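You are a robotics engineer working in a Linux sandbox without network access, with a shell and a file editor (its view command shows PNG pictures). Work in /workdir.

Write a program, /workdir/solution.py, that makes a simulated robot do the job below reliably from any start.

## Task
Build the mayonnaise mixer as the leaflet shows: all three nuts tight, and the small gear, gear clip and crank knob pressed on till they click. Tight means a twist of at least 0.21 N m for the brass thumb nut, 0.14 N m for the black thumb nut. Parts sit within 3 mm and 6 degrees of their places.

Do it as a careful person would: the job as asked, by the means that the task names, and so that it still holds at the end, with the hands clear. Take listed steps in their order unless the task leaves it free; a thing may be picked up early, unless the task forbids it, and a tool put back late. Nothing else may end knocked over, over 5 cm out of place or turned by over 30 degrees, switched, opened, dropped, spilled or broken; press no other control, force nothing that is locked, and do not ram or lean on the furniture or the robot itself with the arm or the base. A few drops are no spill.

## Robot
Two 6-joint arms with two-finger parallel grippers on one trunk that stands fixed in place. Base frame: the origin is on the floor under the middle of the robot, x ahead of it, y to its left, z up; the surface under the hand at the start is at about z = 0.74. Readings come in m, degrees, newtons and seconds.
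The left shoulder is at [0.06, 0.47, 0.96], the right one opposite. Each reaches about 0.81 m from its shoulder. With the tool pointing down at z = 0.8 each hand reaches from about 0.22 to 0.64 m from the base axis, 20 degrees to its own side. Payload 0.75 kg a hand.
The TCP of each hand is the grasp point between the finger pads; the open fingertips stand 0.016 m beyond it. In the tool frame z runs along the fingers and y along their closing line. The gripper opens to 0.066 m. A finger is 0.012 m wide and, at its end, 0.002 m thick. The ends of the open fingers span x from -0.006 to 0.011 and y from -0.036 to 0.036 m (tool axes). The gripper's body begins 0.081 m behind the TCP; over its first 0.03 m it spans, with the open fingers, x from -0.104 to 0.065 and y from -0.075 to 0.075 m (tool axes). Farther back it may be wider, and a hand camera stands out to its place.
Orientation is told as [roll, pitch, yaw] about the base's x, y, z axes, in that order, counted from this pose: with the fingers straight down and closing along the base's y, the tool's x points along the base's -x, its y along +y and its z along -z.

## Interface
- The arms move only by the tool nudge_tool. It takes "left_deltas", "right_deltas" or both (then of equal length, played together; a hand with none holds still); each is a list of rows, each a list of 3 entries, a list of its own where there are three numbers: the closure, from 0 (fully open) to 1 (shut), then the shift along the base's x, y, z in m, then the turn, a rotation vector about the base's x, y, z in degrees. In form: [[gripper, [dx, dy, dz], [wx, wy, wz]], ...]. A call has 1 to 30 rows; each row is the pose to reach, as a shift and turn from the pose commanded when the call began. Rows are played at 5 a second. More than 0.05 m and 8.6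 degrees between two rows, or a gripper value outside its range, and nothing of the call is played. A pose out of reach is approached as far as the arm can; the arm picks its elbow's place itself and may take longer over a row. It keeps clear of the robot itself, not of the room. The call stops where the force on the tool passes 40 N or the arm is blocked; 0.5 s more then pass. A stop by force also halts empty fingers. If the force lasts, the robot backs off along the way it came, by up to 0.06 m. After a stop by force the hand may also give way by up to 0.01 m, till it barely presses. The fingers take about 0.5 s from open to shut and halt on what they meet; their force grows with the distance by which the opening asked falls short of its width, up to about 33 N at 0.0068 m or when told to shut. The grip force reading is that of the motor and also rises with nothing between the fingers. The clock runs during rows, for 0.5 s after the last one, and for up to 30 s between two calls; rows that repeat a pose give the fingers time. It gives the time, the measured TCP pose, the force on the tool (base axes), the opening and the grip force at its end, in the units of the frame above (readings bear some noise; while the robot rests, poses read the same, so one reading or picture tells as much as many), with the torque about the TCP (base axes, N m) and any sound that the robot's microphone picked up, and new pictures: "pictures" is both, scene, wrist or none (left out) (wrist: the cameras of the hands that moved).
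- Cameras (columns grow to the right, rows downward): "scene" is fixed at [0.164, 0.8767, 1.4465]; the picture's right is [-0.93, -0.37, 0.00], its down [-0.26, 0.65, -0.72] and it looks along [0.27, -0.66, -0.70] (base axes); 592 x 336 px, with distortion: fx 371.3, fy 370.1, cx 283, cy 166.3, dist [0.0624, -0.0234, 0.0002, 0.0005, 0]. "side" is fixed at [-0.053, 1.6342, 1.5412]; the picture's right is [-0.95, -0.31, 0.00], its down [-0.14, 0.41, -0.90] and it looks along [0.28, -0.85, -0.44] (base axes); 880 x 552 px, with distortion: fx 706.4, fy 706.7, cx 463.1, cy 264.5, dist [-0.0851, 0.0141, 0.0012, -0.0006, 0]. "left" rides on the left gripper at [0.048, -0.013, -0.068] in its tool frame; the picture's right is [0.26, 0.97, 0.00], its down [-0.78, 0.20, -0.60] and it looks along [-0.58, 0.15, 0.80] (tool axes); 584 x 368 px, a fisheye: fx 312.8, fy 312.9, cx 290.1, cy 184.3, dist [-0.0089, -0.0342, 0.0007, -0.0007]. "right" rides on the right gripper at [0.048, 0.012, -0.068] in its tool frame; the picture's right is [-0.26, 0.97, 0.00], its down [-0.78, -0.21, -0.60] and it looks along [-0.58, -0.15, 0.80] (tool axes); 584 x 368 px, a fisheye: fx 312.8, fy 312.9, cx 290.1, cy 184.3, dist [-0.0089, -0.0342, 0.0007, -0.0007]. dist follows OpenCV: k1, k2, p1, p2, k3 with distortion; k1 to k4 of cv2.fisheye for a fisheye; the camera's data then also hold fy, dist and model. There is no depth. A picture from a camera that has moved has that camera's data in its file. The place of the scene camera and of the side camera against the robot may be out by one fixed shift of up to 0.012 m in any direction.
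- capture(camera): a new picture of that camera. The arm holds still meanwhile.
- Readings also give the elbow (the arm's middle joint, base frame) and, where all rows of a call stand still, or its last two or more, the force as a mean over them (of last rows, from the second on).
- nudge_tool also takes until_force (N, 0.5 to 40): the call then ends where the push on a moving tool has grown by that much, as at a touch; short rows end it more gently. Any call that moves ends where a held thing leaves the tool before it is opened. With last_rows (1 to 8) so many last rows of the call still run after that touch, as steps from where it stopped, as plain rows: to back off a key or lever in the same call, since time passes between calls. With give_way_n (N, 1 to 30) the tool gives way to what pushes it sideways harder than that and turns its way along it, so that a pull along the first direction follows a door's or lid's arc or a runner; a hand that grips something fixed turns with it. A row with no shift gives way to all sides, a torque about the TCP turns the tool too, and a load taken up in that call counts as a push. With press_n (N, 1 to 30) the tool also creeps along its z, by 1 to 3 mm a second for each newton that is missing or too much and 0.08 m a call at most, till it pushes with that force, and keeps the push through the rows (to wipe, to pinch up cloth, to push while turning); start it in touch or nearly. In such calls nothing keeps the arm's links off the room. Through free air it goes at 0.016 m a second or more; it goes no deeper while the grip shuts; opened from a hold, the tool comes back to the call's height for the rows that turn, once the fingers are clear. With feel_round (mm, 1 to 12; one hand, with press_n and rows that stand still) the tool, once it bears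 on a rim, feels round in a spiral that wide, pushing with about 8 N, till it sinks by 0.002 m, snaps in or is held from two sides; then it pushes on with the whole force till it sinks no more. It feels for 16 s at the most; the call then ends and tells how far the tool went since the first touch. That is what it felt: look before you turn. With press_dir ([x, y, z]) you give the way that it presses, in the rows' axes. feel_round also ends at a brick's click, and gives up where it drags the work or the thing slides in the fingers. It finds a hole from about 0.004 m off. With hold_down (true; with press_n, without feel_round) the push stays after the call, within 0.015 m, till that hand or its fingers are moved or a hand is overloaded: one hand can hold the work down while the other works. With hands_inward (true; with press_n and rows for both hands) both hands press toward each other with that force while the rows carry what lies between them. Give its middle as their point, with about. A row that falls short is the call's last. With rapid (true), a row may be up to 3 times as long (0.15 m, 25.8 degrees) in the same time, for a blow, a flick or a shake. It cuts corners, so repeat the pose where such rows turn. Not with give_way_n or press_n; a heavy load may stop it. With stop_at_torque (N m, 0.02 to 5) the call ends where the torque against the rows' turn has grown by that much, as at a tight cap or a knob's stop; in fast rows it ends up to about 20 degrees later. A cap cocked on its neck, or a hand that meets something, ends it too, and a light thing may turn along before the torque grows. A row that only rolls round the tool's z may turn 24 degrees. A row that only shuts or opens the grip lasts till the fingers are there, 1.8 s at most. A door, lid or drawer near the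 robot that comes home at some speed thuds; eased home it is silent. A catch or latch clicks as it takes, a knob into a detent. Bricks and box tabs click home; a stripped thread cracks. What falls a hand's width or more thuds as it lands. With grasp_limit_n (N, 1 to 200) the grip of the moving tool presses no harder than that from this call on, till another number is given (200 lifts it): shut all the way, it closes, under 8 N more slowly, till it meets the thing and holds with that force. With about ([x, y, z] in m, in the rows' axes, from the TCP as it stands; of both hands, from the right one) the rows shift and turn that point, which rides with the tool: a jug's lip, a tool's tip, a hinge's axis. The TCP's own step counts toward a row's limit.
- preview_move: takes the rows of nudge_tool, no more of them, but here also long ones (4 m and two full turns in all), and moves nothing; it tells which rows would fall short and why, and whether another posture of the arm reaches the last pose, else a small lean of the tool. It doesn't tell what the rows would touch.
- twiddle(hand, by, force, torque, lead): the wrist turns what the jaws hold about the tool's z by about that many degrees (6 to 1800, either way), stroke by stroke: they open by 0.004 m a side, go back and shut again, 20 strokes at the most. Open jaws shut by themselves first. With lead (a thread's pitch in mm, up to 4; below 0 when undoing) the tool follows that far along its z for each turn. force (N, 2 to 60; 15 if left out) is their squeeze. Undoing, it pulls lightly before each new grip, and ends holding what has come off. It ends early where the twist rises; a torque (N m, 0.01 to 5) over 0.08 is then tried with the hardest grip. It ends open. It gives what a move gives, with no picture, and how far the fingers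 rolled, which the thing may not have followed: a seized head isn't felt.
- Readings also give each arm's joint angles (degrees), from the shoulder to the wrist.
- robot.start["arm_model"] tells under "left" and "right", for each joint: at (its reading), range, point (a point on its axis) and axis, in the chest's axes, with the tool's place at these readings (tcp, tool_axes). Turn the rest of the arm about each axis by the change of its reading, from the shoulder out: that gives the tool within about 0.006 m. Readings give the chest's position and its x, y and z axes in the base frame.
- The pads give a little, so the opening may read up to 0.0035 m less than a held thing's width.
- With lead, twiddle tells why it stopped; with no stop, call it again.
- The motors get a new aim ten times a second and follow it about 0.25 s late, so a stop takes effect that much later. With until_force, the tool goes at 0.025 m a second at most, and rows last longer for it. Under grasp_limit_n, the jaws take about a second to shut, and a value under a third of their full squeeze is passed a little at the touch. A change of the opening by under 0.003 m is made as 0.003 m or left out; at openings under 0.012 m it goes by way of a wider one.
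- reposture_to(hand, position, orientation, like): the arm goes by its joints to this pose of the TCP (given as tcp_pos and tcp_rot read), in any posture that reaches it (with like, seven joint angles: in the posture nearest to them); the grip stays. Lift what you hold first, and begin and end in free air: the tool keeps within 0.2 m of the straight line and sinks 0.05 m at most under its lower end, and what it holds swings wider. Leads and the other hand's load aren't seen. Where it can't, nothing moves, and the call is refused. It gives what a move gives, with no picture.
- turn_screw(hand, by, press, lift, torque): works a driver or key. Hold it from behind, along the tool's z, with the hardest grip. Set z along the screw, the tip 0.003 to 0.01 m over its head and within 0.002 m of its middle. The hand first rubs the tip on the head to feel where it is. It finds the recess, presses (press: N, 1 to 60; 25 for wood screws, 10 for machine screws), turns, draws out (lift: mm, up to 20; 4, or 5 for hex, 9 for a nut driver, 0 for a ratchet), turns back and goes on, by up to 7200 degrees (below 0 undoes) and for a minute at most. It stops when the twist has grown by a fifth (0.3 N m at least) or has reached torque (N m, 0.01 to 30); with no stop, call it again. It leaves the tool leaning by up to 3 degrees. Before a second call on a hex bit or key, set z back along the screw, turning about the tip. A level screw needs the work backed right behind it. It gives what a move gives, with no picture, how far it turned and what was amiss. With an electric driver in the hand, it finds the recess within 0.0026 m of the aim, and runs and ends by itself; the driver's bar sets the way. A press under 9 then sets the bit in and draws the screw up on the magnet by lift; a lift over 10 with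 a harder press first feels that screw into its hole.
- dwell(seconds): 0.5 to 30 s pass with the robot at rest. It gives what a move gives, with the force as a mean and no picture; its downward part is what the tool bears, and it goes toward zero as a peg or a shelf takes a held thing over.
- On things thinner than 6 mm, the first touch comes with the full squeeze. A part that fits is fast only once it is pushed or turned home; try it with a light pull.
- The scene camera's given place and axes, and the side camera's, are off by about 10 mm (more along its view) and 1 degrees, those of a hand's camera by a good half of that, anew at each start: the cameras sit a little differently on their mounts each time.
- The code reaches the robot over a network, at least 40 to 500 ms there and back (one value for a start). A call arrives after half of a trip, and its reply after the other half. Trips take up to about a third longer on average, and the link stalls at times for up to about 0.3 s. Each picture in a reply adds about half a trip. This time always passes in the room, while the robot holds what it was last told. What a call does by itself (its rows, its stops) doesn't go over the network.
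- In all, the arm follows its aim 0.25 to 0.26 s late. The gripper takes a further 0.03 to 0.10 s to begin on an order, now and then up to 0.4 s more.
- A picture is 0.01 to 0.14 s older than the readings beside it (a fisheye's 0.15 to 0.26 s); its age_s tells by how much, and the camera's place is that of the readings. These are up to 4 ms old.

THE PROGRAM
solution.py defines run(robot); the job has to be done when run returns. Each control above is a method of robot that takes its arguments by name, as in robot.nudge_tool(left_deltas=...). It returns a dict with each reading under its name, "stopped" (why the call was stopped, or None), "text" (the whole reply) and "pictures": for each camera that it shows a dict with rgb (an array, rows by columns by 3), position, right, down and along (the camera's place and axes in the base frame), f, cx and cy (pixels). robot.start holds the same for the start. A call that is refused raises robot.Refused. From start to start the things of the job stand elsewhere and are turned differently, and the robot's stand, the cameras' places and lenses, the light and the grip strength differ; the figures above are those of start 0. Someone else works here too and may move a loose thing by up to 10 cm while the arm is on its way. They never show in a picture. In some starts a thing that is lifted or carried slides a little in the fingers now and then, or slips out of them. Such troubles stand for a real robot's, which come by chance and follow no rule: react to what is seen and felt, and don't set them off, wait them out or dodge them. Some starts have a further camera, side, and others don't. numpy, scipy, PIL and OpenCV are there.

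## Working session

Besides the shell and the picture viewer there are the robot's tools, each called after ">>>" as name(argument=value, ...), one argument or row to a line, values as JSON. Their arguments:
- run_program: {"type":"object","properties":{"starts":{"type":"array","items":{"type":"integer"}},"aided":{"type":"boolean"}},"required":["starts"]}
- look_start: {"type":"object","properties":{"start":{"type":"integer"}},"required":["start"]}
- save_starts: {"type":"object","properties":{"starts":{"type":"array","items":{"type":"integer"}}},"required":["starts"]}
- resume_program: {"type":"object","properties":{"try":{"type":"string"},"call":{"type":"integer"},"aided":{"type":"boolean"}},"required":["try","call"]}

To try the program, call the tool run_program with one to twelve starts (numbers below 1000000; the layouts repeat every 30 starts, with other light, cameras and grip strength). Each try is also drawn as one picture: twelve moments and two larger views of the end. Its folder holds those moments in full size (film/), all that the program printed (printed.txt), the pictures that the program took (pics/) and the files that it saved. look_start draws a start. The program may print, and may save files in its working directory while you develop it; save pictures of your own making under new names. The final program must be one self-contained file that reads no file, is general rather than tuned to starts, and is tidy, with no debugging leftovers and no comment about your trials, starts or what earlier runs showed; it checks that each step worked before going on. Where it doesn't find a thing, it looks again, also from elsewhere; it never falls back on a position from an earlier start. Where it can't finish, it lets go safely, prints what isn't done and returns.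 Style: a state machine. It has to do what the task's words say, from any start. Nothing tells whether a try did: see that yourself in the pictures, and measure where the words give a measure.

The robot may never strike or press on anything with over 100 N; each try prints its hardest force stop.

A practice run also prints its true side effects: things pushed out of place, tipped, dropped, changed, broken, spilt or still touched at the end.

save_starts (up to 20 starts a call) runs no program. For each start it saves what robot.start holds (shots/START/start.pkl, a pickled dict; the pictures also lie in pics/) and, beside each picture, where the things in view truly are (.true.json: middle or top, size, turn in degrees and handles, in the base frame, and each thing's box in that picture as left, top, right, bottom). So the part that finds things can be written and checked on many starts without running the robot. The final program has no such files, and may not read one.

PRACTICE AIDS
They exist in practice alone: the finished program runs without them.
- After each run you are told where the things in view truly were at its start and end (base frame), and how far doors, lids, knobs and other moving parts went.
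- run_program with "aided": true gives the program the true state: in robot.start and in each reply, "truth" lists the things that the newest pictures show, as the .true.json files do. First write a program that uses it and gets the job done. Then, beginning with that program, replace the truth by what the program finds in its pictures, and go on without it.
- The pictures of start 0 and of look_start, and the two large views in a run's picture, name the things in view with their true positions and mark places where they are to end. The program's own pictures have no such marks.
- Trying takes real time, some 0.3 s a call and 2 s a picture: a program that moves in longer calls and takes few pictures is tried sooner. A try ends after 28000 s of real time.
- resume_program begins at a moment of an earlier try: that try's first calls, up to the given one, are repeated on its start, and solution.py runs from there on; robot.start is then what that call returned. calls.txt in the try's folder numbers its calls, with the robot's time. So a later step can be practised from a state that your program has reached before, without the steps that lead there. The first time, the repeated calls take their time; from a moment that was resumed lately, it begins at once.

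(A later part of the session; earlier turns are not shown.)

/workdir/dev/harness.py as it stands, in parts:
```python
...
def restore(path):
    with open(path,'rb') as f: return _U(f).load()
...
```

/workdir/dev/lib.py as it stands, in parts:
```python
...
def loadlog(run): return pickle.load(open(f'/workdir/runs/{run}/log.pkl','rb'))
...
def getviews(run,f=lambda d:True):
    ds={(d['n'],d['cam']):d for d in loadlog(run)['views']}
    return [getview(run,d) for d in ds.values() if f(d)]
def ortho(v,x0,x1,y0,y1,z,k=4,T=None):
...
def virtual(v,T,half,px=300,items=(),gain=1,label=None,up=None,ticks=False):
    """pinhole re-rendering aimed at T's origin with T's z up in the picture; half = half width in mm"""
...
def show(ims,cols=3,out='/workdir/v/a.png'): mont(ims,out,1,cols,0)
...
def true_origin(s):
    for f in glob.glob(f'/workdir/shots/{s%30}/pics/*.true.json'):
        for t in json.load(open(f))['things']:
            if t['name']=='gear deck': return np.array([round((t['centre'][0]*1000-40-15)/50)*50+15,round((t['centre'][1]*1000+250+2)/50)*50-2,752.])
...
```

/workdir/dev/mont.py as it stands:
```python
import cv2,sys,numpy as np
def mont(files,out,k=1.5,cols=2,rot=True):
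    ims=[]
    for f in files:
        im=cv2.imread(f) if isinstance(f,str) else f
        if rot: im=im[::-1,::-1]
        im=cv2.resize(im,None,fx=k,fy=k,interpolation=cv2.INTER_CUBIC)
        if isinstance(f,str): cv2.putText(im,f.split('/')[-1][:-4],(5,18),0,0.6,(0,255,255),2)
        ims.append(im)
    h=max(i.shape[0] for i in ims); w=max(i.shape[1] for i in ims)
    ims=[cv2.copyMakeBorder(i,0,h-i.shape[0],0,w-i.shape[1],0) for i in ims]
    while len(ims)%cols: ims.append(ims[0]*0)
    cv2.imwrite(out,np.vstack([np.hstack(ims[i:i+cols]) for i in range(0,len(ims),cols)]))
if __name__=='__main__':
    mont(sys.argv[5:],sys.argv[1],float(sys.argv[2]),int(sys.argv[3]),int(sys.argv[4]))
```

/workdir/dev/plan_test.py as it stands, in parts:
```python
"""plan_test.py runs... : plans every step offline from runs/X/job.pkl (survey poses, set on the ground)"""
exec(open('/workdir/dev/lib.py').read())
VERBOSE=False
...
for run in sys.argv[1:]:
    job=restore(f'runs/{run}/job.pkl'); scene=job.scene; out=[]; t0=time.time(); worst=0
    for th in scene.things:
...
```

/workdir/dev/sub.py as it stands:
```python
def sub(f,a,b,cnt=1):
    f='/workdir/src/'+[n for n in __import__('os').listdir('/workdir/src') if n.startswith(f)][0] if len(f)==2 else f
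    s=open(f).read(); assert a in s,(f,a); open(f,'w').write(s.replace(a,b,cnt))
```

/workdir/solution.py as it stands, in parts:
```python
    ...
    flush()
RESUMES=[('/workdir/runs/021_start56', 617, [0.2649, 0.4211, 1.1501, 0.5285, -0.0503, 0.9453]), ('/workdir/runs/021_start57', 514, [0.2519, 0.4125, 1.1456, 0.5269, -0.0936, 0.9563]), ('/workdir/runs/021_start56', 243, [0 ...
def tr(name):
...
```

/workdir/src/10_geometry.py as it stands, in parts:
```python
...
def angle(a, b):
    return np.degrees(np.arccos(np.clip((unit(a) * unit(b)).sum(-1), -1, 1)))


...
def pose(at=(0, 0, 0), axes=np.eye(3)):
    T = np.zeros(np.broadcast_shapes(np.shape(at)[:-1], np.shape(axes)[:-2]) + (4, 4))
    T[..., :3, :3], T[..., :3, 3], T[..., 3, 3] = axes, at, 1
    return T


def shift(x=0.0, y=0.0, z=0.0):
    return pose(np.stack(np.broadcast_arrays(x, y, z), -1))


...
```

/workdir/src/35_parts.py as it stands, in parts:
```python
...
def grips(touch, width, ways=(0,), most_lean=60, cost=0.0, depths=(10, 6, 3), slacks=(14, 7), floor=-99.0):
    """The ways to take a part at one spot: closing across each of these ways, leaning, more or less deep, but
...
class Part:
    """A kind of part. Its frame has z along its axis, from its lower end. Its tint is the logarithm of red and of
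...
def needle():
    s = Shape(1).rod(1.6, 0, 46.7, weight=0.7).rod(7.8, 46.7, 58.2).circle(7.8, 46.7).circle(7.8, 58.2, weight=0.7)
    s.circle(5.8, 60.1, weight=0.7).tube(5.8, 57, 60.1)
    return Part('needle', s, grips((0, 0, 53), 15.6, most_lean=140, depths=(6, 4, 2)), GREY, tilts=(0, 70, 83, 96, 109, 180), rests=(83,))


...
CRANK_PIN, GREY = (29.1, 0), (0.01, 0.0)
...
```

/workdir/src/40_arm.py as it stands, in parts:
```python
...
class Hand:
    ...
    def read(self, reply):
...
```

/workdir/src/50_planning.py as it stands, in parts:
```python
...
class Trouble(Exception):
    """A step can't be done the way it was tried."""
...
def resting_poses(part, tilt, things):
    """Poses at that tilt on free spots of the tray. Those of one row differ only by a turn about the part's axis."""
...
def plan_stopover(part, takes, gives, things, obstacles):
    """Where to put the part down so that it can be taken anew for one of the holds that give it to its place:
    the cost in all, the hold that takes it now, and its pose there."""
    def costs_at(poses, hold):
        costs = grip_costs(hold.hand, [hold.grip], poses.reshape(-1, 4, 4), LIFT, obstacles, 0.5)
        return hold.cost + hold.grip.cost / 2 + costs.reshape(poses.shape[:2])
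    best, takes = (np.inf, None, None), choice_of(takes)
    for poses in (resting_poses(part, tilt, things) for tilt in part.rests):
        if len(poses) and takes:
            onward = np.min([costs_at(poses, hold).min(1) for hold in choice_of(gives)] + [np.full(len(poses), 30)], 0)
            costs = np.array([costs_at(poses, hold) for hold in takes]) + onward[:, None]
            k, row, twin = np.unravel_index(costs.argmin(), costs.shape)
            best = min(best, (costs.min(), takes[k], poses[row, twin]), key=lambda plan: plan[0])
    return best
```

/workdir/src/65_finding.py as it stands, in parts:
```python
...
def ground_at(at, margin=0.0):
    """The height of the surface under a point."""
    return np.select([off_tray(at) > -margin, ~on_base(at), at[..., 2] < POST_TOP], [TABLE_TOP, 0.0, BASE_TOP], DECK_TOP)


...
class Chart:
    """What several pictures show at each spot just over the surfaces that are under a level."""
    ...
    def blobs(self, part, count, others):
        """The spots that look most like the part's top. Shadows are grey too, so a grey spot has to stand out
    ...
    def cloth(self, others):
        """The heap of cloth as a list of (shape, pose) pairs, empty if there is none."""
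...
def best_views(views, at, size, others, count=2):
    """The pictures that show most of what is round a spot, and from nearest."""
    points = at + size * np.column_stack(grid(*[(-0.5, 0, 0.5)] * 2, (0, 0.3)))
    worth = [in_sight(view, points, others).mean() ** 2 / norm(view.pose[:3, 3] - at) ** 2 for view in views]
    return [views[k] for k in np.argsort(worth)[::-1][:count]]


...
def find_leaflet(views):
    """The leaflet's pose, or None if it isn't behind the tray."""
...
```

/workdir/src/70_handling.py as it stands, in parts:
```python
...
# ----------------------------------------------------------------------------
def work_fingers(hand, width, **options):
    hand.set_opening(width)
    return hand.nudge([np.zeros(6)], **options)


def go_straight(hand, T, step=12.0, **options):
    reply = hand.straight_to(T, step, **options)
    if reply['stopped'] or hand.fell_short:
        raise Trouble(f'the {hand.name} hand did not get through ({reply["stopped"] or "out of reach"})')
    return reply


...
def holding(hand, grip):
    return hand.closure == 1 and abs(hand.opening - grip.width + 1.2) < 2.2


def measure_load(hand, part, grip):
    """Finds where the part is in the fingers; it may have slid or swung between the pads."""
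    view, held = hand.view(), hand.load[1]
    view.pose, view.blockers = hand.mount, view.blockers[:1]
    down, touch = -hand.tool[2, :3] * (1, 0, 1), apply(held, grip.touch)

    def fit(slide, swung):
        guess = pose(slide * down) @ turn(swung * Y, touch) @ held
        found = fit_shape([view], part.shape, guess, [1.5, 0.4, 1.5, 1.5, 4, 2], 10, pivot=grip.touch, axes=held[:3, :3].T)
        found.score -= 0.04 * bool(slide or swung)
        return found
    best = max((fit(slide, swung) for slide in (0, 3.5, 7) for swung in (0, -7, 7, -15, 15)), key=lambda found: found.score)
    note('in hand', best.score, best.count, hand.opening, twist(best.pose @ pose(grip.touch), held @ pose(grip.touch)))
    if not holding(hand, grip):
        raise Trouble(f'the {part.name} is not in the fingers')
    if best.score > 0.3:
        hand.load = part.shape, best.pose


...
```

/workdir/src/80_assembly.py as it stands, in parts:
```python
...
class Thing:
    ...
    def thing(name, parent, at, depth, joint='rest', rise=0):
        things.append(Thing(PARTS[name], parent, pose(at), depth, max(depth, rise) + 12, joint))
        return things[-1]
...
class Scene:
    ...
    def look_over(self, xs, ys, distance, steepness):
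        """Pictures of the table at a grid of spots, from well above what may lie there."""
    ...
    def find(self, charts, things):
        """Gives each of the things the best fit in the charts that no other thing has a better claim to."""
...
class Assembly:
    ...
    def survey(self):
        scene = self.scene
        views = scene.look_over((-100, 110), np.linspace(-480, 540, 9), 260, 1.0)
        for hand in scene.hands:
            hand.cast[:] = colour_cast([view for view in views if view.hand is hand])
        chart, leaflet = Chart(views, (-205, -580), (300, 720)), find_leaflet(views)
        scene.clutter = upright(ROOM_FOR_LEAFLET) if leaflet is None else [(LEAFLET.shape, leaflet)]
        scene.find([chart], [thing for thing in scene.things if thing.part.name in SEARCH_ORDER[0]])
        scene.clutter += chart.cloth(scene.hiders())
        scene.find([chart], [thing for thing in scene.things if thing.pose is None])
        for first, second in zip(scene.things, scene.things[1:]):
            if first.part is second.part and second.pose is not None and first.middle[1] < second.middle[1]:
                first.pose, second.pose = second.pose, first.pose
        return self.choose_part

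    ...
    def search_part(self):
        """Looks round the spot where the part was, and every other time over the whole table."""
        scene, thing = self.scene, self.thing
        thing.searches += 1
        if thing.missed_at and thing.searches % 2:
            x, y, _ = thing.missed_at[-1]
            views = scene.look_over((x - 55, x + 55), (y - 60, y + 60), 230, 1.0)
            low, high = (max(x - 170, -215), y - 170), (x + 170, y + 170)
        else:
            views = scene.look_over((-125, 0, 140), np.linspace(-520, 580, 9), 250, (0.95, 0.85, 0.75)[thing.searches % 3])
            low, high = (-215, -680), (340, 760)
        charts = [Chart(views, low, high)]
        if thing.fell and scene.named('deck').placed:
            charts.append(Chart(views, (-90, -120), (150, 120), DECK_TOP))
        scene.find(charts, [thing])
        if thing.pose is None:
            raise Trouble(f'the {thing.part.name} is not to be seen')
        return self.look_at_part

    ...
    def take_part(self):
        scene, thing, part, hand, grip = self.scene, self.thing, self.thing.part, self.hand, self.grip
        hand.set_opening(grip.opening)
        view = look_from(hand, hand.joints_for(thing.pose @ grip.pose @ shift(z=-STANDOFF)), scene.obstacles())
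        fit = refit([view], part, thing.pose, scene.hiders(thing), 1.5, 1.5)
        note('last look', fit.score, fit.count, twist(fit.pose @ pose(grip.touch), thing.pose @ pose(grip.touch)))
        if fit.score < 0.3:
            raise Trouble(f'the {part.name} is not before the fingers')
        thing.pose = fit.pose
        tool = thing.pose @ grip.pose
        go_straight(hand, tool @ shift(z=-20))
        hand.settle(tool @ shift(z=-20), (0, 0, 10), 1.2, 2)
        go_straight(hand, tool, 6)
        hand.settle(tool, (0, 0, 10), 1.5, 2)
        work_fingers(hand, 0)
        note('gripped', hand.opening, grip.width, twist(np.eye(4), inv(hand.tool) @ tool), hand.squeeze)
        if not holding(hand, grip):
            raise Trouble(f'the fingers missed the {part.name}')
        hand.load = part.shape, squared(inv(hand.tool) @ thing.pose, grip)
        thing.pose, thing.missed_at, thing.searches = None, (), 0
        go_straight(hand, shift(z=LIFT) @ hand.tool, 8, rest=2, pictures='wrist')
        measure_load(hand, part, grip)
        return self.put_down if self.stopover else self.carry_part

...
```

```bash
cd /workdir; cat src/65_finding.py; cat dev/lib.py
```

```text
# ----------------------------------------------------------------------------
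# Finding the parts: their colours tell where to try, and their edges how they lie.
# ----------------------------------------------------------------------------
CLOTH_TINT, TRAY_TINT = (0.42, -0.68), (0.22, -0.13)
DARK_PARTS = ('needle', 'clip', 'black nut')


def off_tray(at):
    return np.maximum(np.abs(at[..., 0] + 20) - 150, np.abs(at[..., 1]) - 400)


def on_base(at):
    return (np.abs(at[..., 0] - 20) < 94) & (np.abs(at[..., 1]) < 104)


def ground_at(at, margin=0.0):
    """The height of the surface under a point."""
    return np.select([off_tray(at) > -margin, ~on_base(at), at[..., 2] < POST_TOP], [TABLE_TOP, 0.0, BASE_TOP], DECK_TOP)


def grounds(part, at):
    """The heights of the surfaces that the part may rest on about there. The deck has blocks under it."""
    return {float(ground_at(at + 20 * way)) for way in (X, Y, -X, -Y)} | ({BLOCK_TOP} if part.name == 'deck' else set())


def above_ground(part, T):
    """How far the part is above what is under it. On the mixer it may rest at any height."""
    skin = apply(T, part.shape.skin)
    if on_base(skin).any() and skin[:, 2].min() > BASE_TOP - 3:
        return 0.0
    height = (skin[:, 2] - np.minimum(ground_at(skin, 3.0), 0)).min()
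    return min(height, height - BLOCK_TOP * (part.name == 'deck'), key=abs)


def rested(part, T):
    """The pose set right where it is all but upright, or all but on its ground."""
    if angle(T[:3, 2], Z) < 4:
        T = swing(T[:3, 2], Z, apply(T, part.middle)) @ T
    height = above_ground(part, T)
    return shift(z=-height) @ T if -5 < height < 2 else T


def tint_of(colours, cast):
    logs = np.log(colours + 6.0)
    return logs[..., ::2] - logs[..., 1:2] - cast


def likeness(tints, tint):
    """From 0 to 1. A colour may be paler or deeper than told, but its hue has to fit. Grey may be bluish."""
    off, depth = tints - tint, norm(tint)
    if tint == GREY:
        off = off - 0.7 * np.minimum(off @ unit(TRAY_TINT), 0)[..., None] * unit(TRAY_TINT)
    along = off @ unit(tint)
    return np.exp(-0.5 * ((along / (0.055 + 0.3 * depth)) ** 2 + ((off ** 2).sum(-1) - along ** 2) / (0.055 + 0.07 * depth) ** 2))


def in_sight(view, points, others=()):
    ok = view.inside(view.project(points))
    ok[ok] = ~hidden_in(view, points[ok], others)
    return ok


def stands_out(colours, white):
    """From 0 to 1: how much darker the colours are than the white round them."""
    return 1 - np.exp(-(np.maximum(np.log((white[..., 1] + 6) / (colours[..., 1] + 6)), 0) / 0.55) ** 2)


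def colour_cast(views):
    """The tint that the white table has in these pictures."""
    spots = np.column_stack(grid(np.arange(-200, 160, 10), np.arange(-560, 560, 10), [TABLE_TOP]))
    spots = spots[off_tray(spots) > 15]
    colours = np.concatenate([view.sample(view.project(spots)[None])[0][in_sight(view, spots)] for view in views])
    return np.median(tint_of(colours, 0), 0)


class Chart:
    """What several pictures show at each spot just over the surfaces that are under a level."""
    STEP = 2.5

    def __init__(self, views, low, high, level=0.0):
        self.views = views
        self.spots = np.stack(np.meshgrid(*(np.arange(a, b, self.STEP) for a, b in zip(low, high)), [level], indexing='ij'), -1)[:, :, 0]
        self.spots[..., 2] = ground_at(self.spots) + 9
        self.layers = []
        for view in views:
            way = view.pose[:3, 3] - self.spots
            weight = (250 * way[..., 2] / (way ** 2).sum(-1)) ** 4
            seen = np.linalg.norm(way[..., :2], axis=-1) < 1.1 * way[..., 2]
            seen[seen] = in_sight(view, self.spots[seen], upright(BASE))
            small = view.reduced(0.5)
            around = cv2.morphologyEx(small.smooth, cv2.MORPH_CLOSE, cv2.getStructuringElement(cv2.MORPH_ELLIPSE, (17, 17)))
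            here, around = (small.sample(small.project(self.spots), image)[seen] for image in (small.smooth, around))
            on_tray = off_tray(self.spots - way * self.spots[..., 2:] / way[..., 2:])[seen] < -3
            self.layers.append((seen, weight[seen], tint_of(here, view.cast), np.maximum(stands_out(here, around), on_tray)))

    def share(self, tint):
        """For each spot, the share of the pictures that have that tint there. The bare table doesn't count as grey."""
        total, weights = np.zeros(self.spots.shape[:2]), np.full(self.spots.shape[:2], 0.03)
        for seen, weight, tints, not_table in self.layers:
            total[seen] += weight * likeness(tints, tint) * (not_table if tint == GREY else 1)
            weights[seen] += weight
        return total / weights

    def free(self, others, margin=4):
        """The spots that none of the (shape, pose) pairs covers."""
        spots = self.spots.reshape(-1, 3)
        return np.all([distances(spots + up * Z, others, margin + 1) > margin for up in (-5, 7)], 0).reshape(self.spots.shape[:2])

    def blobs(self, part, count, others):
        """The spots that look most like the part's top. Shadows are grey too, so a grey spot has to stand out
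        on all sides."""
        inner, outer = (np.linalg.norm((points - part.middle)[:, :2], axis=1) for points in (part.core, part.shape.skin))
        inner, outer = inner.min() - 3, outer.max()
        steps = np.arange(-int(outer / self.STEP) - 5, int(outer / self.STEP) + 6) * self.STEP
        offsets = np.stack(np.meshgrid(steps, steps), -1)
        out = np.abs(np.linalg.norm(offsets, axis=-1) - (inner + outer) / 2) - (outer - inner) / 2
        sectors = [(out > 4) & (out < 12) & (np.abs(wrap(heading(offsets) - way)) < 25) for way in range(0, 360, 30)]
        share = self.share(part.tint or GREY) * self.free(others)
        on, *beside = (cv2.filter2D(share, -1, area / area.sum()) for area in [out < 0] + sectors)
        heat = on - 0.8 * (np.max(beside, 0) if part.tint == GREY else np.mean(beside, 0))
        peaks = (heat == cv2.dilate(heat, np.ones((len(steps) * 2 // 3,) * 2))) & (heat > max(0.01, 0.15 * heat.max()))
        return self.spots[peaks][np.argsort(-heat[peaks])[:count]]

    def cloth(self, others):
        """The heap of cloth as a list of (shape, pose) pairs, empty if there is none."""
        cloth = (self.share(CLOTH_TINT) > 0.3) & self.free(others, 12)
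        count, labels, stats, _ = cv2.connectedComponentsWithStats(cv2.morphologyEx(cloth.astype(np.uint8), cv2.MORPH_CLOSE, np.ones((5, 5))))
        if count < 2 or stats[1:, 4].max() * self.STEP ** 2 < 5000:
            return []
        spots = self.spots[labels == 1 + stats[1:, 4].argmax()]
        rim = spots[(spots @ spin(2, np.arange(0, 360, 20))[:, :3, 0].T).argmax(0)] - spots.mean(0)
        return upright(Shape().hull(spots.mean(0) + np.vstack([0.95 * rim - 9 * Z, 0.85 * rim + 15 * Z, 0.5 * rim + 55 * Z])))


def attitudes(part, tilts, period):
    """The turns that the part may rest in, so close together that its outline moves by a few millimetres."""
    phases = np.arange(0, period, min(period / 3, 5)) if period else [0]
    return [spin(2, way) @ spin(1, tilt) @ spin(2, phase - way) for tilt in tilts for phase in phases
            for way in np.linspace(0, 360, max(1, int(np.sin(np.radians(tilt)) * part.size * 0.6)), endpoint=False)]


def best_views(views, at, size, others, count=2):
    """The pictures that show most of what is round a spot, and from nearest."""
    points = at + size * np.column_stack(grid(*[(-0.5, 0, 0.5)] * 2, (0, 0.3)))
    worth = [in_sight(view, points, others).mean() ** 2 / norm(view.pose[:3, 3] - at) ** 2 for view in views]
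    return [views[k] for k in np.argsort(worth)[::-1][:count]]


def rough_poses(views, part, at, radius, turns, others):
    """For each turn of a part that rests near a spot: how well its outline matches at best, and its pose then."""
    grain = 3.0 if part.size > 200 else 0.85
    coarse = [view.reduced(min(1.0, norm(view.pose[:3, 3] - at) / view.focal[0] / grain)) for view in views]
    others = in_the_way(views, part.shape, pose(at), others)
    steps = np.linspace(-radius, radius, 2 * int(radius / grain / 1.2) + 1)
    spots = np.column_stack([*grid(at[0] + steps, at[1] + steps), np.zeros(len(steps) ** 2)])
    level = np.mean([apply(R, part.shape.edges[:, :3])[:, 2].mean() - apply(R, part.shape.skin)[:, 2].min() for R in turns[::5]])
    matches = []
    for ground in grounds(part, at):
        spots[:, 2] = ground + level
        slides = [view.project(spots) - view.project(spots[len(spots) // 2]) for view in coarse]
        reaches = [int(np.abs(slide).max()) + 1 for slide in slides]
        cells = [tuple(np.round(slide + reach).astype(int).T[::-1]) for slide, reach in zip(slides, reaches)]
        for R in turns:
            lying = R @ pose(-part.middle)
            lying = shift(z=-level - apply(lying, part.shape.skin)[:, 2].min()) @ lying
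            total, weight = np.zeros(len(spots)), 0.1
            for view, reach, cell in zip(coarse, reaches, cells):
                match, share = match_map(view, part.shape, pose(spots[len(spots) // 2]) @ lying, reach, others)
                total, weight = total + share * match[cell], weight + share
            matches.append((total.max() / weight, pose(spots[total.argmax()]) @ lying))
    return matches


def refit(views, part, guess, others, off=2.0, tilt=3.0, reach=6.0):
    doubt = [off, off, off, tilt, tilt, tilt if part.period else 0.1]
    return fit_shape(views, part.shape, guess, doubt, reach, others, pivot=part.middle)


def colour_fits(views, part, T, others):
    """How much of the part at that pose has the part's colour. On the white table a dark part has to stand out."""
    points, middle, fits = apply(T, part.core), apply(T, part.middle), []
    for view in views:
        colours, around = (view.sample(view.project(p)[None])[0] for p in (points, middle + 22 * spin(2, np.arange(0, 360, 20))[:, :3, 0]))
        like = likeness(tint_of(colours, view.cast), part.tint)
        if part.name in DARK_PARTS and off_tray(middle) > 5:
            like *= stands_out(colours, np.percentile(around, 70, axis=0))
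        fits += list(like[in_sight(view, points, others)])
    return float(np.mean(fits)) if fits else 0.0


def turned_to_pin(views, gear, T, others):
    """The large gear's fit, turned by whole teeth so that its pin is where the pictures show it: it has edges,
    and its top is not red."""
    around = in_the_way(views, gear.shape, T, others) + [(Shape().tube(11.8, 10, 22).tube(4, 22, 32), T)]

    def evidence(T):
        top, total = apply(T, np.column_stack(grid(CRANK_PIN[0] + np.array([-1.5, 0, 1.5]), (-1.5, 0, 1.5), [22]))), 0.0
        for view in views:
            fit = fit_shape([view], PIN, T, [0.4] * 3 + [0.1] * 3, 2, around)
            red = np.clip(tint_of(view.sample(view.project(top)[None])[0], view.cast)[:, 0] - 0.2, 0, 0.5) * in_sight(view, top, around)
            total += (fit.score - 0.25) * fit.count / 90 - red.mean()
        return total
    poses = T @ spin(2, np.arange(0, 360, 11.25))
    return refit(views, gear, poses[np.argmax([evidence(pose) + 0.25 * (k == 0) for k, pose in enumerate(poses)])], others)


def best_fit(views, part, matches, others, count=5):
    """Fits the best of the rough poses. Its score is then that of edges and colour together."""
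    fits = []
    for _, T in sorted(matches, key=lambda match: -match[0])[:count]:
        near = best_views(views, apply(T, part.middle), 0.6 * part.size, others)
        fit = refit(near, part, T, others, 3.0, 7.0, 14.0 if part.size > 200 else 8.0)
        if part.name == 'large gear':
            fit = turned_to_pin(near, part, fit.pose, others)
        fit.score *= np.exp(-(max(abs(above_ground(part, fit.pose)) - 3, 0) / 10) ** 2)
        if part.tint:
            fit.score *= min(1.0, colour_fits(near, part, fit.pose, others) / 0.4)
        fits.append(fit)
    return max(fits, key=lambda fit: fit.score)


def search_near(views, part, at, radius, others, tilts):
    turns = attitudes(part, tilts, 11.25 if part.name == 'large gear' else part.period)
    return rough_poses(best_views(views, at, 0.6 * part.size, others), part, at, radius, turns, others)


def search_chart(chart, part, count, others, tilts):
    """The part's likely fits in the chart, best first. The search ends once so many of them are beyond doubt."""
    fits = []
    for at in chart.blobs(part, 8, [pair for pair in others if pair[0] not in STANDS]):
        matches = search_near(chart.views, part, at, min(8 + 0.2 * part.size, 45), others, tilts)
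        if part.size > 140:
            matches = search_near(chart.views, part, apply(max(matches, key=lambda match: match[0])[1], part.middle), 10, others, tilts)
        fits = apart(fits + [best_fit(chart.views, part, matches, others)], part)
        if part.tint != GREY and sum(fit.score > 0.45 for fit in fits) >= count:
            break
    return fits


def apart(fits, part):
    """The fits from best to worst, without those that overlap a better one."""
    kept = []
    for fit in sorted(fits, key=lambda fit: -fit.score):
        if not overlaps(part, fit.pose, [(part.shape, other.pose) for other in kept]):
            kept.append(fit)
    return kept


def overlaps(part, T, others):
    return (distances(apply(T, part.core), others, 1.0) < -0.5).mean() > 0.15


def find_leaflet(views):
    """The leaflet's pose, or None if it isn't behind the tray."""
    spots = np.column_stack(grid((195, 245, 295), np.arange(-300, 40, 50), [30]))
    matches = [match for at in spots for match in rough_poses(best_views(views, at, 100, ()), LEAFLET, at, 28, spin(2, np.arange(-20, 21, 4)), ())]
    fit = best_fit(views, LEAFLET, matches, ())
    note('leaflet', fit.score, fit.pose[:3, 3], heading(fit.pose[:3, 0]))
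    return fit.pose if fit.score > 0.3 else None


import glob,pickle,json,sys,os,time
for _f in sorted(glob.glob('/workdir/src/[0-9]*.py')): exec(compile(open(_f).read(),_f,'exec'),globals())
exec(open('/workdir/dev/harness.py').read())
def note(*a): print(*[round(float(x),2) if isinstance(x,(float,np.floating)) else x for x in a]) if VERBOSE else None
VERBOSE=True
sys.path.insert(0,'/workdir/dev')
from mont import mont
np.set_printoptions(precision=2,suppress=True,linewidth=170)
def loadlog(run): return pickle.load(open(f'/workdir/runs/{run}/log.pkl','rb'))
def getview(run,d):
    p=dict(d['lens']); fs=glob.glob(f"/workdir/runs/{run}/my/{d['n']:03d}_{d['cam']}.png"); p['rgb']=cv2.imread(fs[0])[:,:,::-1].copy()
    v=View(p); v.pose=d['pose']; v.blockers=[(finger_shape(d['opening']),inv(d['mount']))]; v.d=d; v.cast=d.get('cast',v.cast); v.n=d['n']; v.run=run
    return v
def getviews(run,f=lambda d:True):
    ds={(d['n'],d['cam']):d for d in loadlog(run)['views']}
    return [getview(run,d) for d in ds.values() if f(d)]
def ortho(v,x0,x1,y0,y1,z,k=4,T=None):
    xs=np.arange(x1,x0,-1/k); ys=np.arange(y1,y0,-1/k)
    P=np.stack(np.broadcast_arrays(xs[:,None],ys[None,:],z),-1).astype(float)
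    if T is not None: P=apply(T,P)
    uv=v.project(P).astype(np.float32)
    im=cv2.remap(np.ascontiguousarray(v.rgb[:,:,::-1]),uv[...,0],uv[...,1],cv2.INTER_CUBIC)
    st=20 if x1-x0>100 else 10
    for x in np.arange(np.ceil(x0/st)*st,x1,st):
        r=int((x1-x)*k); cv2.line(im,(0,r),(12,r),(0,255,255)); cv2.putText(im,f'{x:.0f}',(14,r+4),0,0.4,(0,255,255),1)
        for y in np.arange(np.ceil(y0/st)*st,y1,st): cv2.circle(im,(int((y1-y)*k),r),1,(255,0,255),-1)
    for y in np.arange(np.ceil(y0/st)*st,y1,st):
        c=int((y1-y)*k); cv2.line(im,(c,0),(c,12),(0,255,255)); cv2.putText(im,f'{y:.0f}',(c-12,24),0,0.4,(0,255,255),1)
    return im
def draw(v,items,k=3,crop=None,others=(),rot=False,gain=1,label=None):
    im=cv2.resize(np.ascontiguousarray(v.rgb[:,:,::-1]),None,fx=k,fy=k,interpolation=cv2.INTER_CUBIC)
    if gain!=1: im=(255*(im/255.)**(1/gain)).astype(np.uint8)
    cols=[(255,0,255),(0,255,0),(0,255,255),(255,255,0),(0,0,255)]
    for j,(s,T) in enumerate(items):
        i,P,uv,n=seen_edges(v,s,T,others)
        for u in uv: cv2.circle(im,tuple(np.round(((u+.5)*k-.5)*16).astype(int)),int(0.8*16),cols[j%5],-1,cv2.LINE_AA,4)
    if crop is not None:
        (cx,cy),w,h=crop
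        im=cv2.getRectSubPix(im,(int(w*k),int(h*k)),(float(int(cx*k)),float(int(cy*k))))
    im=im[::-1,::-1].copy() if rot else im
    if label is not None: cv2.putText(im,str(label),(3,14),0,0.45,(0,255,255),1)
    return im
def virtual(v,T,half,px=300,items=(),gain=1,label=None,up=None,ticks=False):
    """pinhole re-rendering aimed at T's origin with T's z up in the picture; half = half width in mm"""
    eye=v.pose[:3,3]; c=T[:3,3]; a=unit(c-eye); up=T[:3,2] if up is None else up
    r=unit(np.cross(a,up)); d=np.cross(a,r); g=(np.arange(px)+.5)/px*2*half-half
    P=c+g[None,:,None]*r+g[:,None,None]*d; uv=v.project(P).astype(np.float32)
    im=cv2.remap(np.ascontiguousarray(v.rgb[:,:,::-1]),uv[...,0],uv[...,1],cv2.INTER_CUBIC)
    if gain!=1: im=(255*(im/255.)**(1/gain)).astype(np.uint8)
    def pix(W):
        W=W-eye; W=W*(norm(c-eye)/(W@a))[:,None]; return (np.column_stack([W@r,W@d])+half)/(2*half)*px-.5
    cols=[(255,0,255),(0,255,0),(0,255,255),(255,255,0),(0,0,255)]
    for j,(s,S) in enumerate(items):
        i,Q,_,n=seen_edges(v,s,S)
        for u in pix(apply(S,Q)): cv2.circle(im,tuple(np.round(u*16).astype(int)),int(0.7*16),cols[j%5],-1,cv2.LINE_AA,4)
    if ticks:
        zs=np.arange(-60,121,5.)
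        for z,u in zip(zs,pix(c+zs[:,None]*up)):
            cv2.line(im,(0,int(u[1])),(10 if z%10==0 else 5,int(u[1])),(0,255,255))
            if z%10==0: cv2.putText(im,f'{z:.0f}',(12,int(u[1])+4),0,0.35,(0,255,255),1)
        for x,u in zip(zs,pix(c+zs[:,None]*r)): cv2.line(im,(int(u[0]),px),(int(u[0]),px-(16 if x==0 else 10 if x%10==0 else 5)),(0,255,255))
    if label is not None: cv2.putText(im,str(label),(40,14),0,0.45,(0,255,255),1)
    return im
def show(ims,cols=3,out='/workdir/v/a.png'): mont(ims,out,1,cols,0)
def bundle(obs,poses,doubt,make,par,sig,widths=(8,5,3,2,2,2),centres=None,verbose=True):
    """obs: (view,pose index,arg,others); make(par,arg)->Shape; sig: prior sd of the free parameters"""
    free=list(sig); par=dict(par); p0=dict(par); poses=[T.copy() for T in poses]; centres=centres or [T.copy() for T in poses]
    nf=len(free); N=nf+6*len(poses); doubt=np.broadcast_to(np.array(doubt,float),(len(poses),6))
    for width in widths:
        rows=[]; cache={}
        for v,j,arg,oth in obs:
            key=repr(arg)
            if key not in cache:
                s=make(par,arg); alt=[]
                for k in free:
                    for e in (1e-3,-1e-3):
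                        a=make({**par,k:par[k]+e},arg)
                        if len(a.edges)==len(s.edges): break
                    alt.append((a,e))
                cache[key]=(s,alt)
            s,alt=cache[key]; T=poses[j]
            i,P,uv,n=seen_edges(v,s,T,oth)
            if len(i)<8: rows.append(None); continue
            eye=apply(inv(T),v.pose[:3,3])
            J=[((v.project(apply(T,a.contour(eye)[i]))-uv)*n).sum(1)/e if not np.array_equal(a.edges,s.edges) else np.zeros(len(i)) for a,e in alt]
            J+=[((v.project(apply(nudged(T,st,np.zeros(3)),P))-uv)*n).sum(1)/.01 for st in .01*np.eye(6)]
            o,c=edges_across(v,uv,n,np.ceil(width+1))
            rows.append((np.r_[np.arange(nf),nf+6*j+np.arange(6)],np.array(J).T,o,c,s.edges[i,7]*min(1,300/len(i))))
        pr=np.r_[[1/sig[k]**2 for k in free],(1/np.square(doubt+1e-3)).ravel()]
        so=np.r_[[par[k]-p0[k] for k in free],np.concatenate([np.r_[(inv(C)@T)[:3,3],turn_of(inv(C)@T)] for C,T in zip(centres,poses)])]
        x=np.zeros(N)
        for sg in np.geomspace(width/2,max(width/4.5,.45),5):
            H=np.diag(pr); b=-pr*(so+x)
            for r in rows:
                if r is None: continue
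                ix,J,o,c,w=r; m=o-(J@x[ix])[:,None]; l=c*np.exp(-.5*(m/sg)**2); t=l.sum(1); tr=w/(t+.25)/sg**2
                H[np.ix_(ix,ix)]+=(J*(tr*t)[:,None]).T@J; b[ix]+=J.T@(tr*(l*m).sum(1))
            x+=np.linalg.solve(H,b)
        for a,k in enumerate(free): par[k]+=x[a]
        poses=[nudged(T,x[nf+6*j:nf+6*j+6],np.zeros(3)) for j,T in enumerate(poses)]
    sc=np.array([0 if r is None else ((np.minimum(1.6*r[3],1)*np.exp(-.5*((r[2]-(r[1]@x[r[0]])[:,None])/.8)**2)).max(1)@r[4]/r[4].sum()) for r in rows])
    sd=np.sqrt(np.diag(np.linalg.inv(H)))
    if verbose: print(' '.join(f'{k}={par[k]:.2f}({sd[a]:.2f})' for a,k in enumerate(free))); print('scores',np.percentile(sc,[0,10,50,90]))
    return par,poses,sc
def shot(s): return pickle.load(open(f'/workdir/shots/{s}/start.pkl','rb'))
def shot_truth(s):
    return json.load(open(f'/workdir/shots/{s}/pics/000_scene.true.json'))['things']
def true_origin(s):
    for f in glob.glob(f'/workdir/shots/{s%30}/pics/*.true.json'):
        for t in json.load(open(f))['things']:
            if t['name']=='gear deck': return np.array([round((t['centre'][0]*1000-40-15)/50)*50+15,round((t['centre'][1]*1000+250+2)/50)*50-2,752.])
class FakeRobot:
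    Refused=Exception
    def __init__(s,n): s.start=shot(n)
def plot(rows,names,scale,out='/workdir/v/a.png',W=1700,H=140):
    """rows: list of lists of series"""
    im=np.full((H*len(rows),W,3),255,np.uint8)
    for j,ser in enumerate(rows):
        y0=H//2+H*j; k=H/4/np.broadcast_to(scale,len(rows))[j]; cv2.line(im,(0,y0),(W,y0),(170,170,170)); cv2.putText(im,f'{names[j]} (grid {H/4/k:g})',(2,y0-H//2+14),0,.5,(0,0,0))
        for dd in(-1,1): cv2.line(im,(0,y0+H//4*dd),(W,y0+H//4*dd),(225,225,225))
        for a,c in zip(ser,((0,0,255),(255,0,0),(0,160,0),(0,160,255))):
            P=np.column_stack([10+np.arange(len(a))*(W-20)/len(a),y0-k*np.asarray(a)]).astype(np.int32); cv2.polylines(im,[P],False,c,1,cv2.LINE_AA)
            for p in P: cv2.circle(im,tuple(map(int,p)),2,c,-1)
    cv2.imwrite(out,im)
```

```bash
cd /workdir; export OMP_NUM_THREADS=1 OPENBLAS_NUM_THREADS=1; cat > dev/t.py <<'E'
exec(open('/workdir/dev/lib.py').read())
ims=[]
for run in ['020_start39','020_start46','021_start53','021_start55','021_start56','021_start57']:
    job=restore(f'runs/{run}/job.pkl'); sc=job.scene
    vs=getviews(run,lambda d:d['tag']=='survey' or isinstance(d['tag'],tuple) and d['tag'][0]=='survey')
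    for th in sc.things[-2:]:
        if th.pose is None: ims.append(np.zeros((300,300,3),np.uint8)); continue
        at=th.middle; v=best_views(vs,at,40,[],1)[0]
        ims.append(ortho(v,at[0]-60,at[0]+60,at[1]-60,at[1]+60,at[2],2.5))
        cv2.putText(ims[-1],f'{run[-2:]} {at.astype(int)} {angle(th.pose[:3,2],Z):.0f}',(40,290),0,.5,(0,255,255))
show(ims,4)
E
python3 dev/t.py
```

```text
(no output)
```

View /workdir/v/a.png

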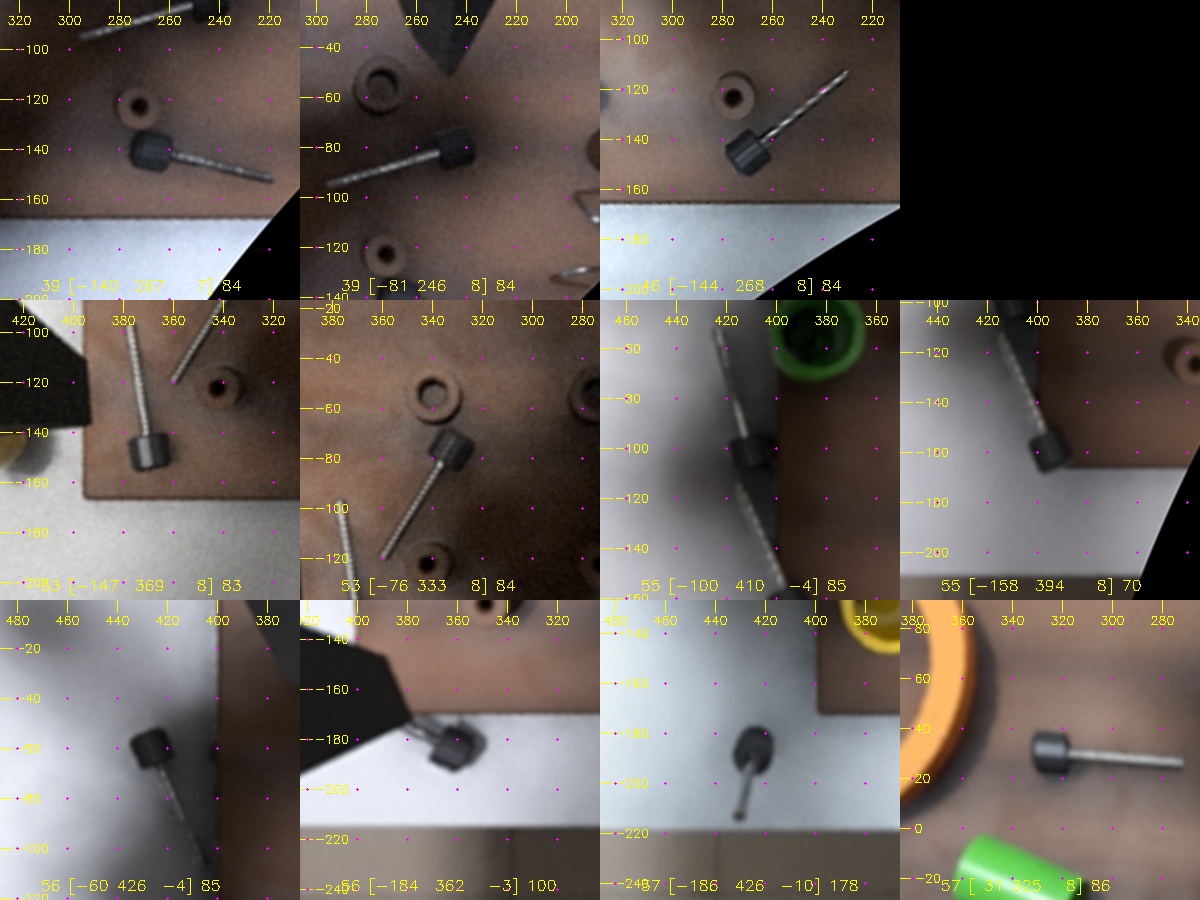

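```bash
cd /workdir; export OMP_NUM_THREADS=1 OPENBLAS_NUM_THREADS=1; cat > /tmp/e.py <<'E'
exec(open('/workdir/dev/sub.py').read())
sub('35',"""    return Part('needle', s, grips((0, 0, 53), 15.6, most_lean=140, depths=(6, 4, 2)), GREY, tilts=(0, 70, 83, 96, 109, 180), rests=(83,))""",
"""    by_shaft = [grip for z in (15, 26, 37) for grip in grips((0, 0, z), 3.2, most_lean=140, cost=5.0, depths=(0.09 * z + 1,), slacks=(10,))]
    return Part('needle', s, grips((0, 0, 53), 15.6, most_lean=140, depths=(6, 4, 2)) + by_shaft, GREY,
                tilts=(0, 70, 83, 96, 109, 180), rests=(83, 120))""")
sub('50',"""    for poses in (resting_poses(part, tilt, things) for tilt in part.rests):
        if len(poses) and takes:""","""    for tilt in part.rests:
        poses = resting_poses(part, tilt, things)
        if len(poses) and takes and (tilt <= 90 or best[1] is None):""")
sub('80',"""        tool = thing.pose @ grip.pose
        go_straight(hand, tool @ shift(z=-20))""","""        tool = thing.pose @ grip.pose @ shift(z=2.0 * (grip.width < THIN))
        go_straight(hand, tool @ shift(z=-20))""")
sub('70',"""    if not holding(hand, grip):
        raise Trouble(f'the {part.name} is not in the fingers')
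    if best.score > 0.3:""","""    if grip.width < THIN and best.score < 0.25:
        work_fingers(hand, grip.opening)
    if not holding(hand, grip):
        raise Trouble(f'the {part.name} is not in the fingers')
    if best.score > 0.3:""")
sub('70',"""def work_fingers(""","""THIN = 3.5    # the opening doesn't tell whether a thing thinner than this is held


def work_fingers(""")
E
python3 /tmp/e.py; sed -i "s/s+=f' {th.part.name.replace(\" \",\"\")\[:6\]}:{scene.hand.name\[0\]}{job.grip.lean}'/s+=f' {th.part.name.replace(\" \",\"\")[:6]}:{scene.hand.name[0]}{job.grip.lean}'+f'S{job.grip.touch[2]:.0f}'*(job.grip.width<3.5)/" dev/plan_test.py
(python3 dev/plan_test.py 020_start39 020_start46 021_start53 > /tmp/p1.txt 2>&1 &); python3 dev/plan_test.py 021_start55 021_start56 021_start57; sleep 10; cat /tmp/p1.txt
```

```text
55 5s/1s  jar:l-28 beater:l-28 collar:l-20 deck:r-10 brassn:r36 brassn:r0 smallg:r-36 middle:r-28 clip:r-28 largeg:r44@0 blackn:r-36 knob:r-44 oildri:l-20 lemond:l36 needle:l84S26>(83) needle:l-36 needle:l52
56 5s/1s  jar:l-36 beater:r-20 collar:l-36 deck:r0 brassn:r-20 brassn:r0 smallg:r-20 middle:r-20 clip:r20 largeg:r-28@0 blackn:r-28 knob:r-36 oildri:l-36 lemond:l-44 needle:l-44 needle:l-84S15>(83) needle:l-52
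57 6s/1s  jar:l-20 beater:l-20 collar:l-20 deck:r0 brassn:r28 brassn:r-20 smallg:r-10 middle:r-10 clip:r-20 largeg:r36@0 blackn:r-20 knob:r-28 oildri:l20 lemond:l-44 needle:l-140>(120) needle:l-108>(83) needle:l-84 needle:l-60
39 6s/1s  jar:r-28 beater:r-10 collar:l44 deck:r0 brassn:r-10 brassn:r0 smallg:r-10 middle:r-20 clip:r10 largeg:r-20@0 blackn:r-20 knob:r-28 oildri:l52 lemond:l0>(0) lemond:r-10 needle:l-84S37>(83) needle:l-52 needle:r52
46 5s/1s MISSING needle  jar:l-10 beater:l-20 collar:l-10 deck:r-10 brassn:r36 brassn:r0 smallg:r-20 middle:r-28 clip:l-28 largeg:r-36@0 blackn:r-28 knob:l-44 oildri:l-10 lemond:l52 needle:l84S26>(83) needle:l-36
53 5s/1s  jar:l-36 beater:r-20 collar:l44 deck:r0 brassn:r20 brassn:r-10 smallg:r-28 middle:r-10 clip:r-10 largeg:r28@0 blackn:r-28 knob:r-36 oildri:l44 lemond:r-36 needle:l52 needle:l-84S37>(83) needle:l-52
```

```bash
cd /workdir; export OMP_NUM_THREADS=1 OPENBLAS_NUM_THREADS=1; cat > dev/t.py <<'E'
exec(open('/workdir/dev/lib.py').read())
ims=[]
for run,name in [('021_start49','beater'),('021_start55','beater'),('020_start46','drip needle')]:
    st=int(run[-2:]); O=true_origin(st); log=loadlog(run)
    ts=[t for cl in log['calls'][:60] for t in cl['rep'].get('truth',[]) if t['name']==name]
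    cs={tuple((np.array(t['centre'])*1000-O).round().astype(int))+(t['tilt'],) for t in ts}; print(run,cs)
    vs=getviews(run,lambda d:d['tag']=='survey' or isinstance(d['tag'],tuple) and d['tag'][0]=='survey')
    for c in list(cs)[:2 if name!='beater' else 1]:
        at=np.array(c[:3],float)
        for v in best_views(vs,at,60,[],4 if name=='beater' else 2):
            ims.append(virtual(v,pose(at),80 if name=='beater' else 50,300,label=f'{st} {c}',up=np.array([1.,0,1])/2**.5))
show(ims,4)
E
python3 dev/t.py
```

```text
021_start49 {(np.int64(-141), np.int64(161), np.int64(56), 0)}
021_start55 {(np.int64(-143), np.int64(165), np.int64(56), 0)}
020_start46 {(np.int64(-132), np.int64(252), np.int64(6), 83), (np.int64(-33), np.int64(404), np.int64(18), 0)}
```

View /workdir/v/a.png

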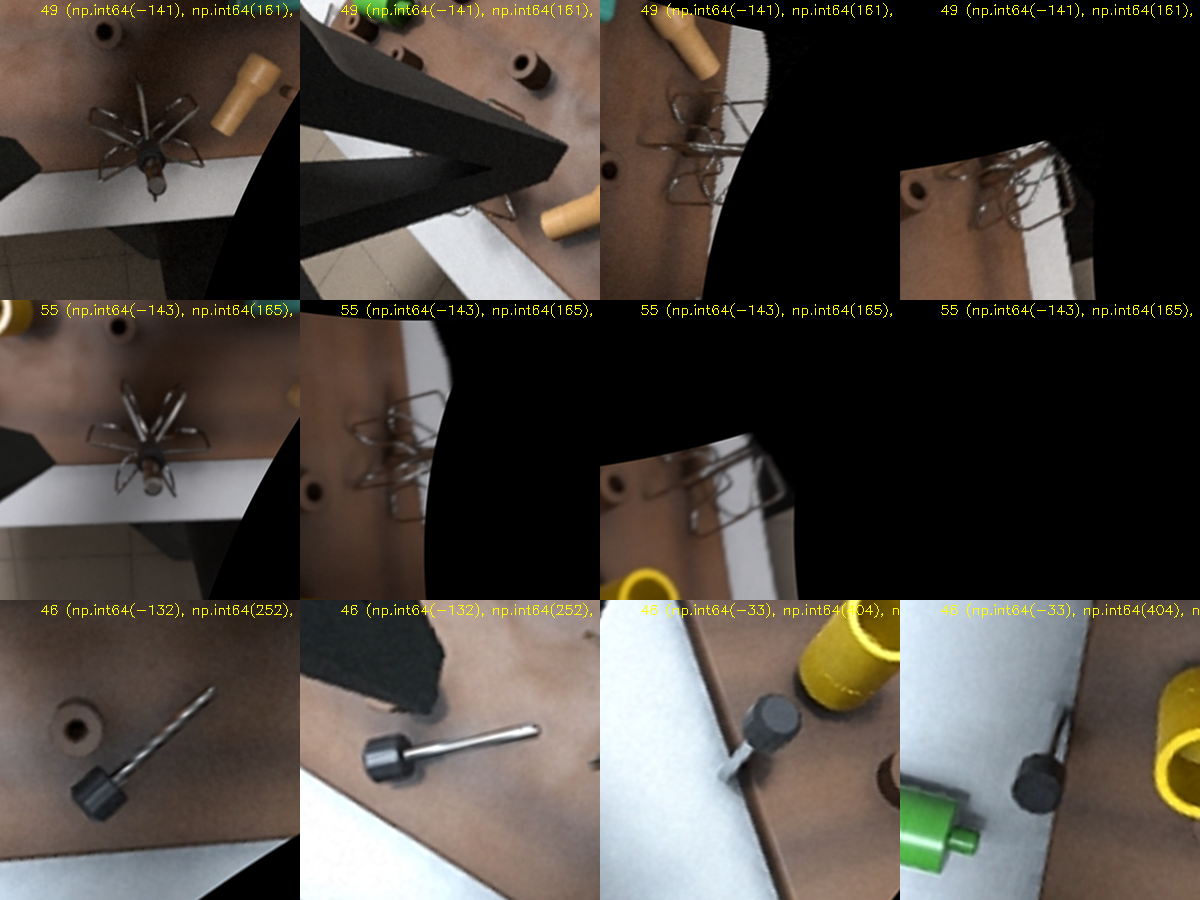

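```bash
cd /workdir; export OMP_NUM_THREADS=1 OPENBLAS_NUM_THREADS=1; cat > /tmp/e.py <<'E'
exec(open('/workdir/dev/sub.py').read())
sub('65','''    """What several pictures show at each spot just over the surfaces that are under a level."""
    STEP = 2.5

    def __init__(self, views, low, high, level=0.0):
        self.views = views
''','''    """What several pictures show at each spot at some height over the surfaces that are under a level."""
    STEP = 2.5

    def __init__(self, views, low, high, level=0.0, height=9.0):
        self.views, self.raised = views, height > 20
''')
sub('65',"ground_at(self.spots) + 9","ground_at(self.spots) + height")
sub('65',"""        inner, outer = inner.min() - 3, outer.max()
""","""        inner, outer = inner.min() - 3, 8.0 if self.raised else outer.max()
""")
sub('65',"""    fits = []
    for at in chart.blobs(part, 8,""","""    fits = []
    if chart.raised:
        if part.name not in SLENDER_PARTS:
            return fits
        tilts = (0,)
    for at in chart.blobs(part, 8,""")
sub('65',"DARK_PARTS = ('needle', 'clip', 'black nut')","DARK_PARTS, SLENDER_PARTS = ('needle', 'clip', 'black nut'), ('needle', 'beater')")
sub('80',"""        chart, leaflet = Chart(views, (-205, -580), (300, 720)), find_leaflet(views)
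""","""        charts, leaflet = [Chart(views, (-205, -580), (300, 720), height=height) for height in (9, 58)], find_leaflet(views)
""")
sub('80',"scene.find([chart], [thing for thing in scene.things if thing.part.name in","scene.find(charts, [thing for thing in scene.things if thing.part.name in")
sub('80',"scene.clutter += chart.cloth(","scene.clutter += charts[0].cloth(")
sub('80',"scene.find([chart], [thing for thing in scene.things if thing.pose","scene.find(charts, [thing for thing in scene.things if thing.pose")
sub('80',"charts = [Chart(views, low, high)]","charts = [Chart(views, low, high, height=height) for height in (9, 58)]")
sub('80',"scene.look_over((-100, 110), np","scene.look_over((-115, 105), np")
E
python3 /tmp/e.py; grep -n "ground_at(at + 20" src/65*; (python3 dev/find_test.py 021_start49 020_start46 021_start52 021_start53 > /tmp/p1.txt 2>&1 &); python3 dev/find_test.py 021_start55 021_start56 021_start57 020_start39; sleep 10; cat /tmp/p1.txt
```

```text
23:    return {float(ground_at(at + 20 * way)) for way in (X, Y, -X, -Y)} | ({BLOCK_TOP} if part.name == 'deck' else set())
55 52s weak: beater 0.37 | false: beater 0.31[ 268 -294] small gear 0.42[ 218 -286] needle 0.33[ 91 190] |
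56 44s weak: | false: clip 0.53[-184  361] needle 0.32[-168  345] needle 0.31[-156  372] | knob off 9 tilt 0/0
57 42s weak: | false: needle 0.35[ 93 201] | knob off 12 tilt 0/1
39 48s weak: | false: needle 0.31[-100  110] clip 0.30[ -55 -412] |
49 50s weak: beater 0.23 | false: needle 0.32[-165  145] black nut 0.30[-150 -416] | beater off 124 tilt 5/0
46 46s weak: | false: small gear 0.36[-34 408] needle 0.35[-116  -68] needle 0.34[ 64 186] | knob off 11 tilt 0/0 lemon dripper off 7 tilt 90/90
52 44s weak: needle 0.45 | false: small gear 0.32[ 240 -259] |
53 43s weak: | false: needle 0.46[131 -62] needle 0.45[ 90 175] needle 0.30[-116  -67] |
```

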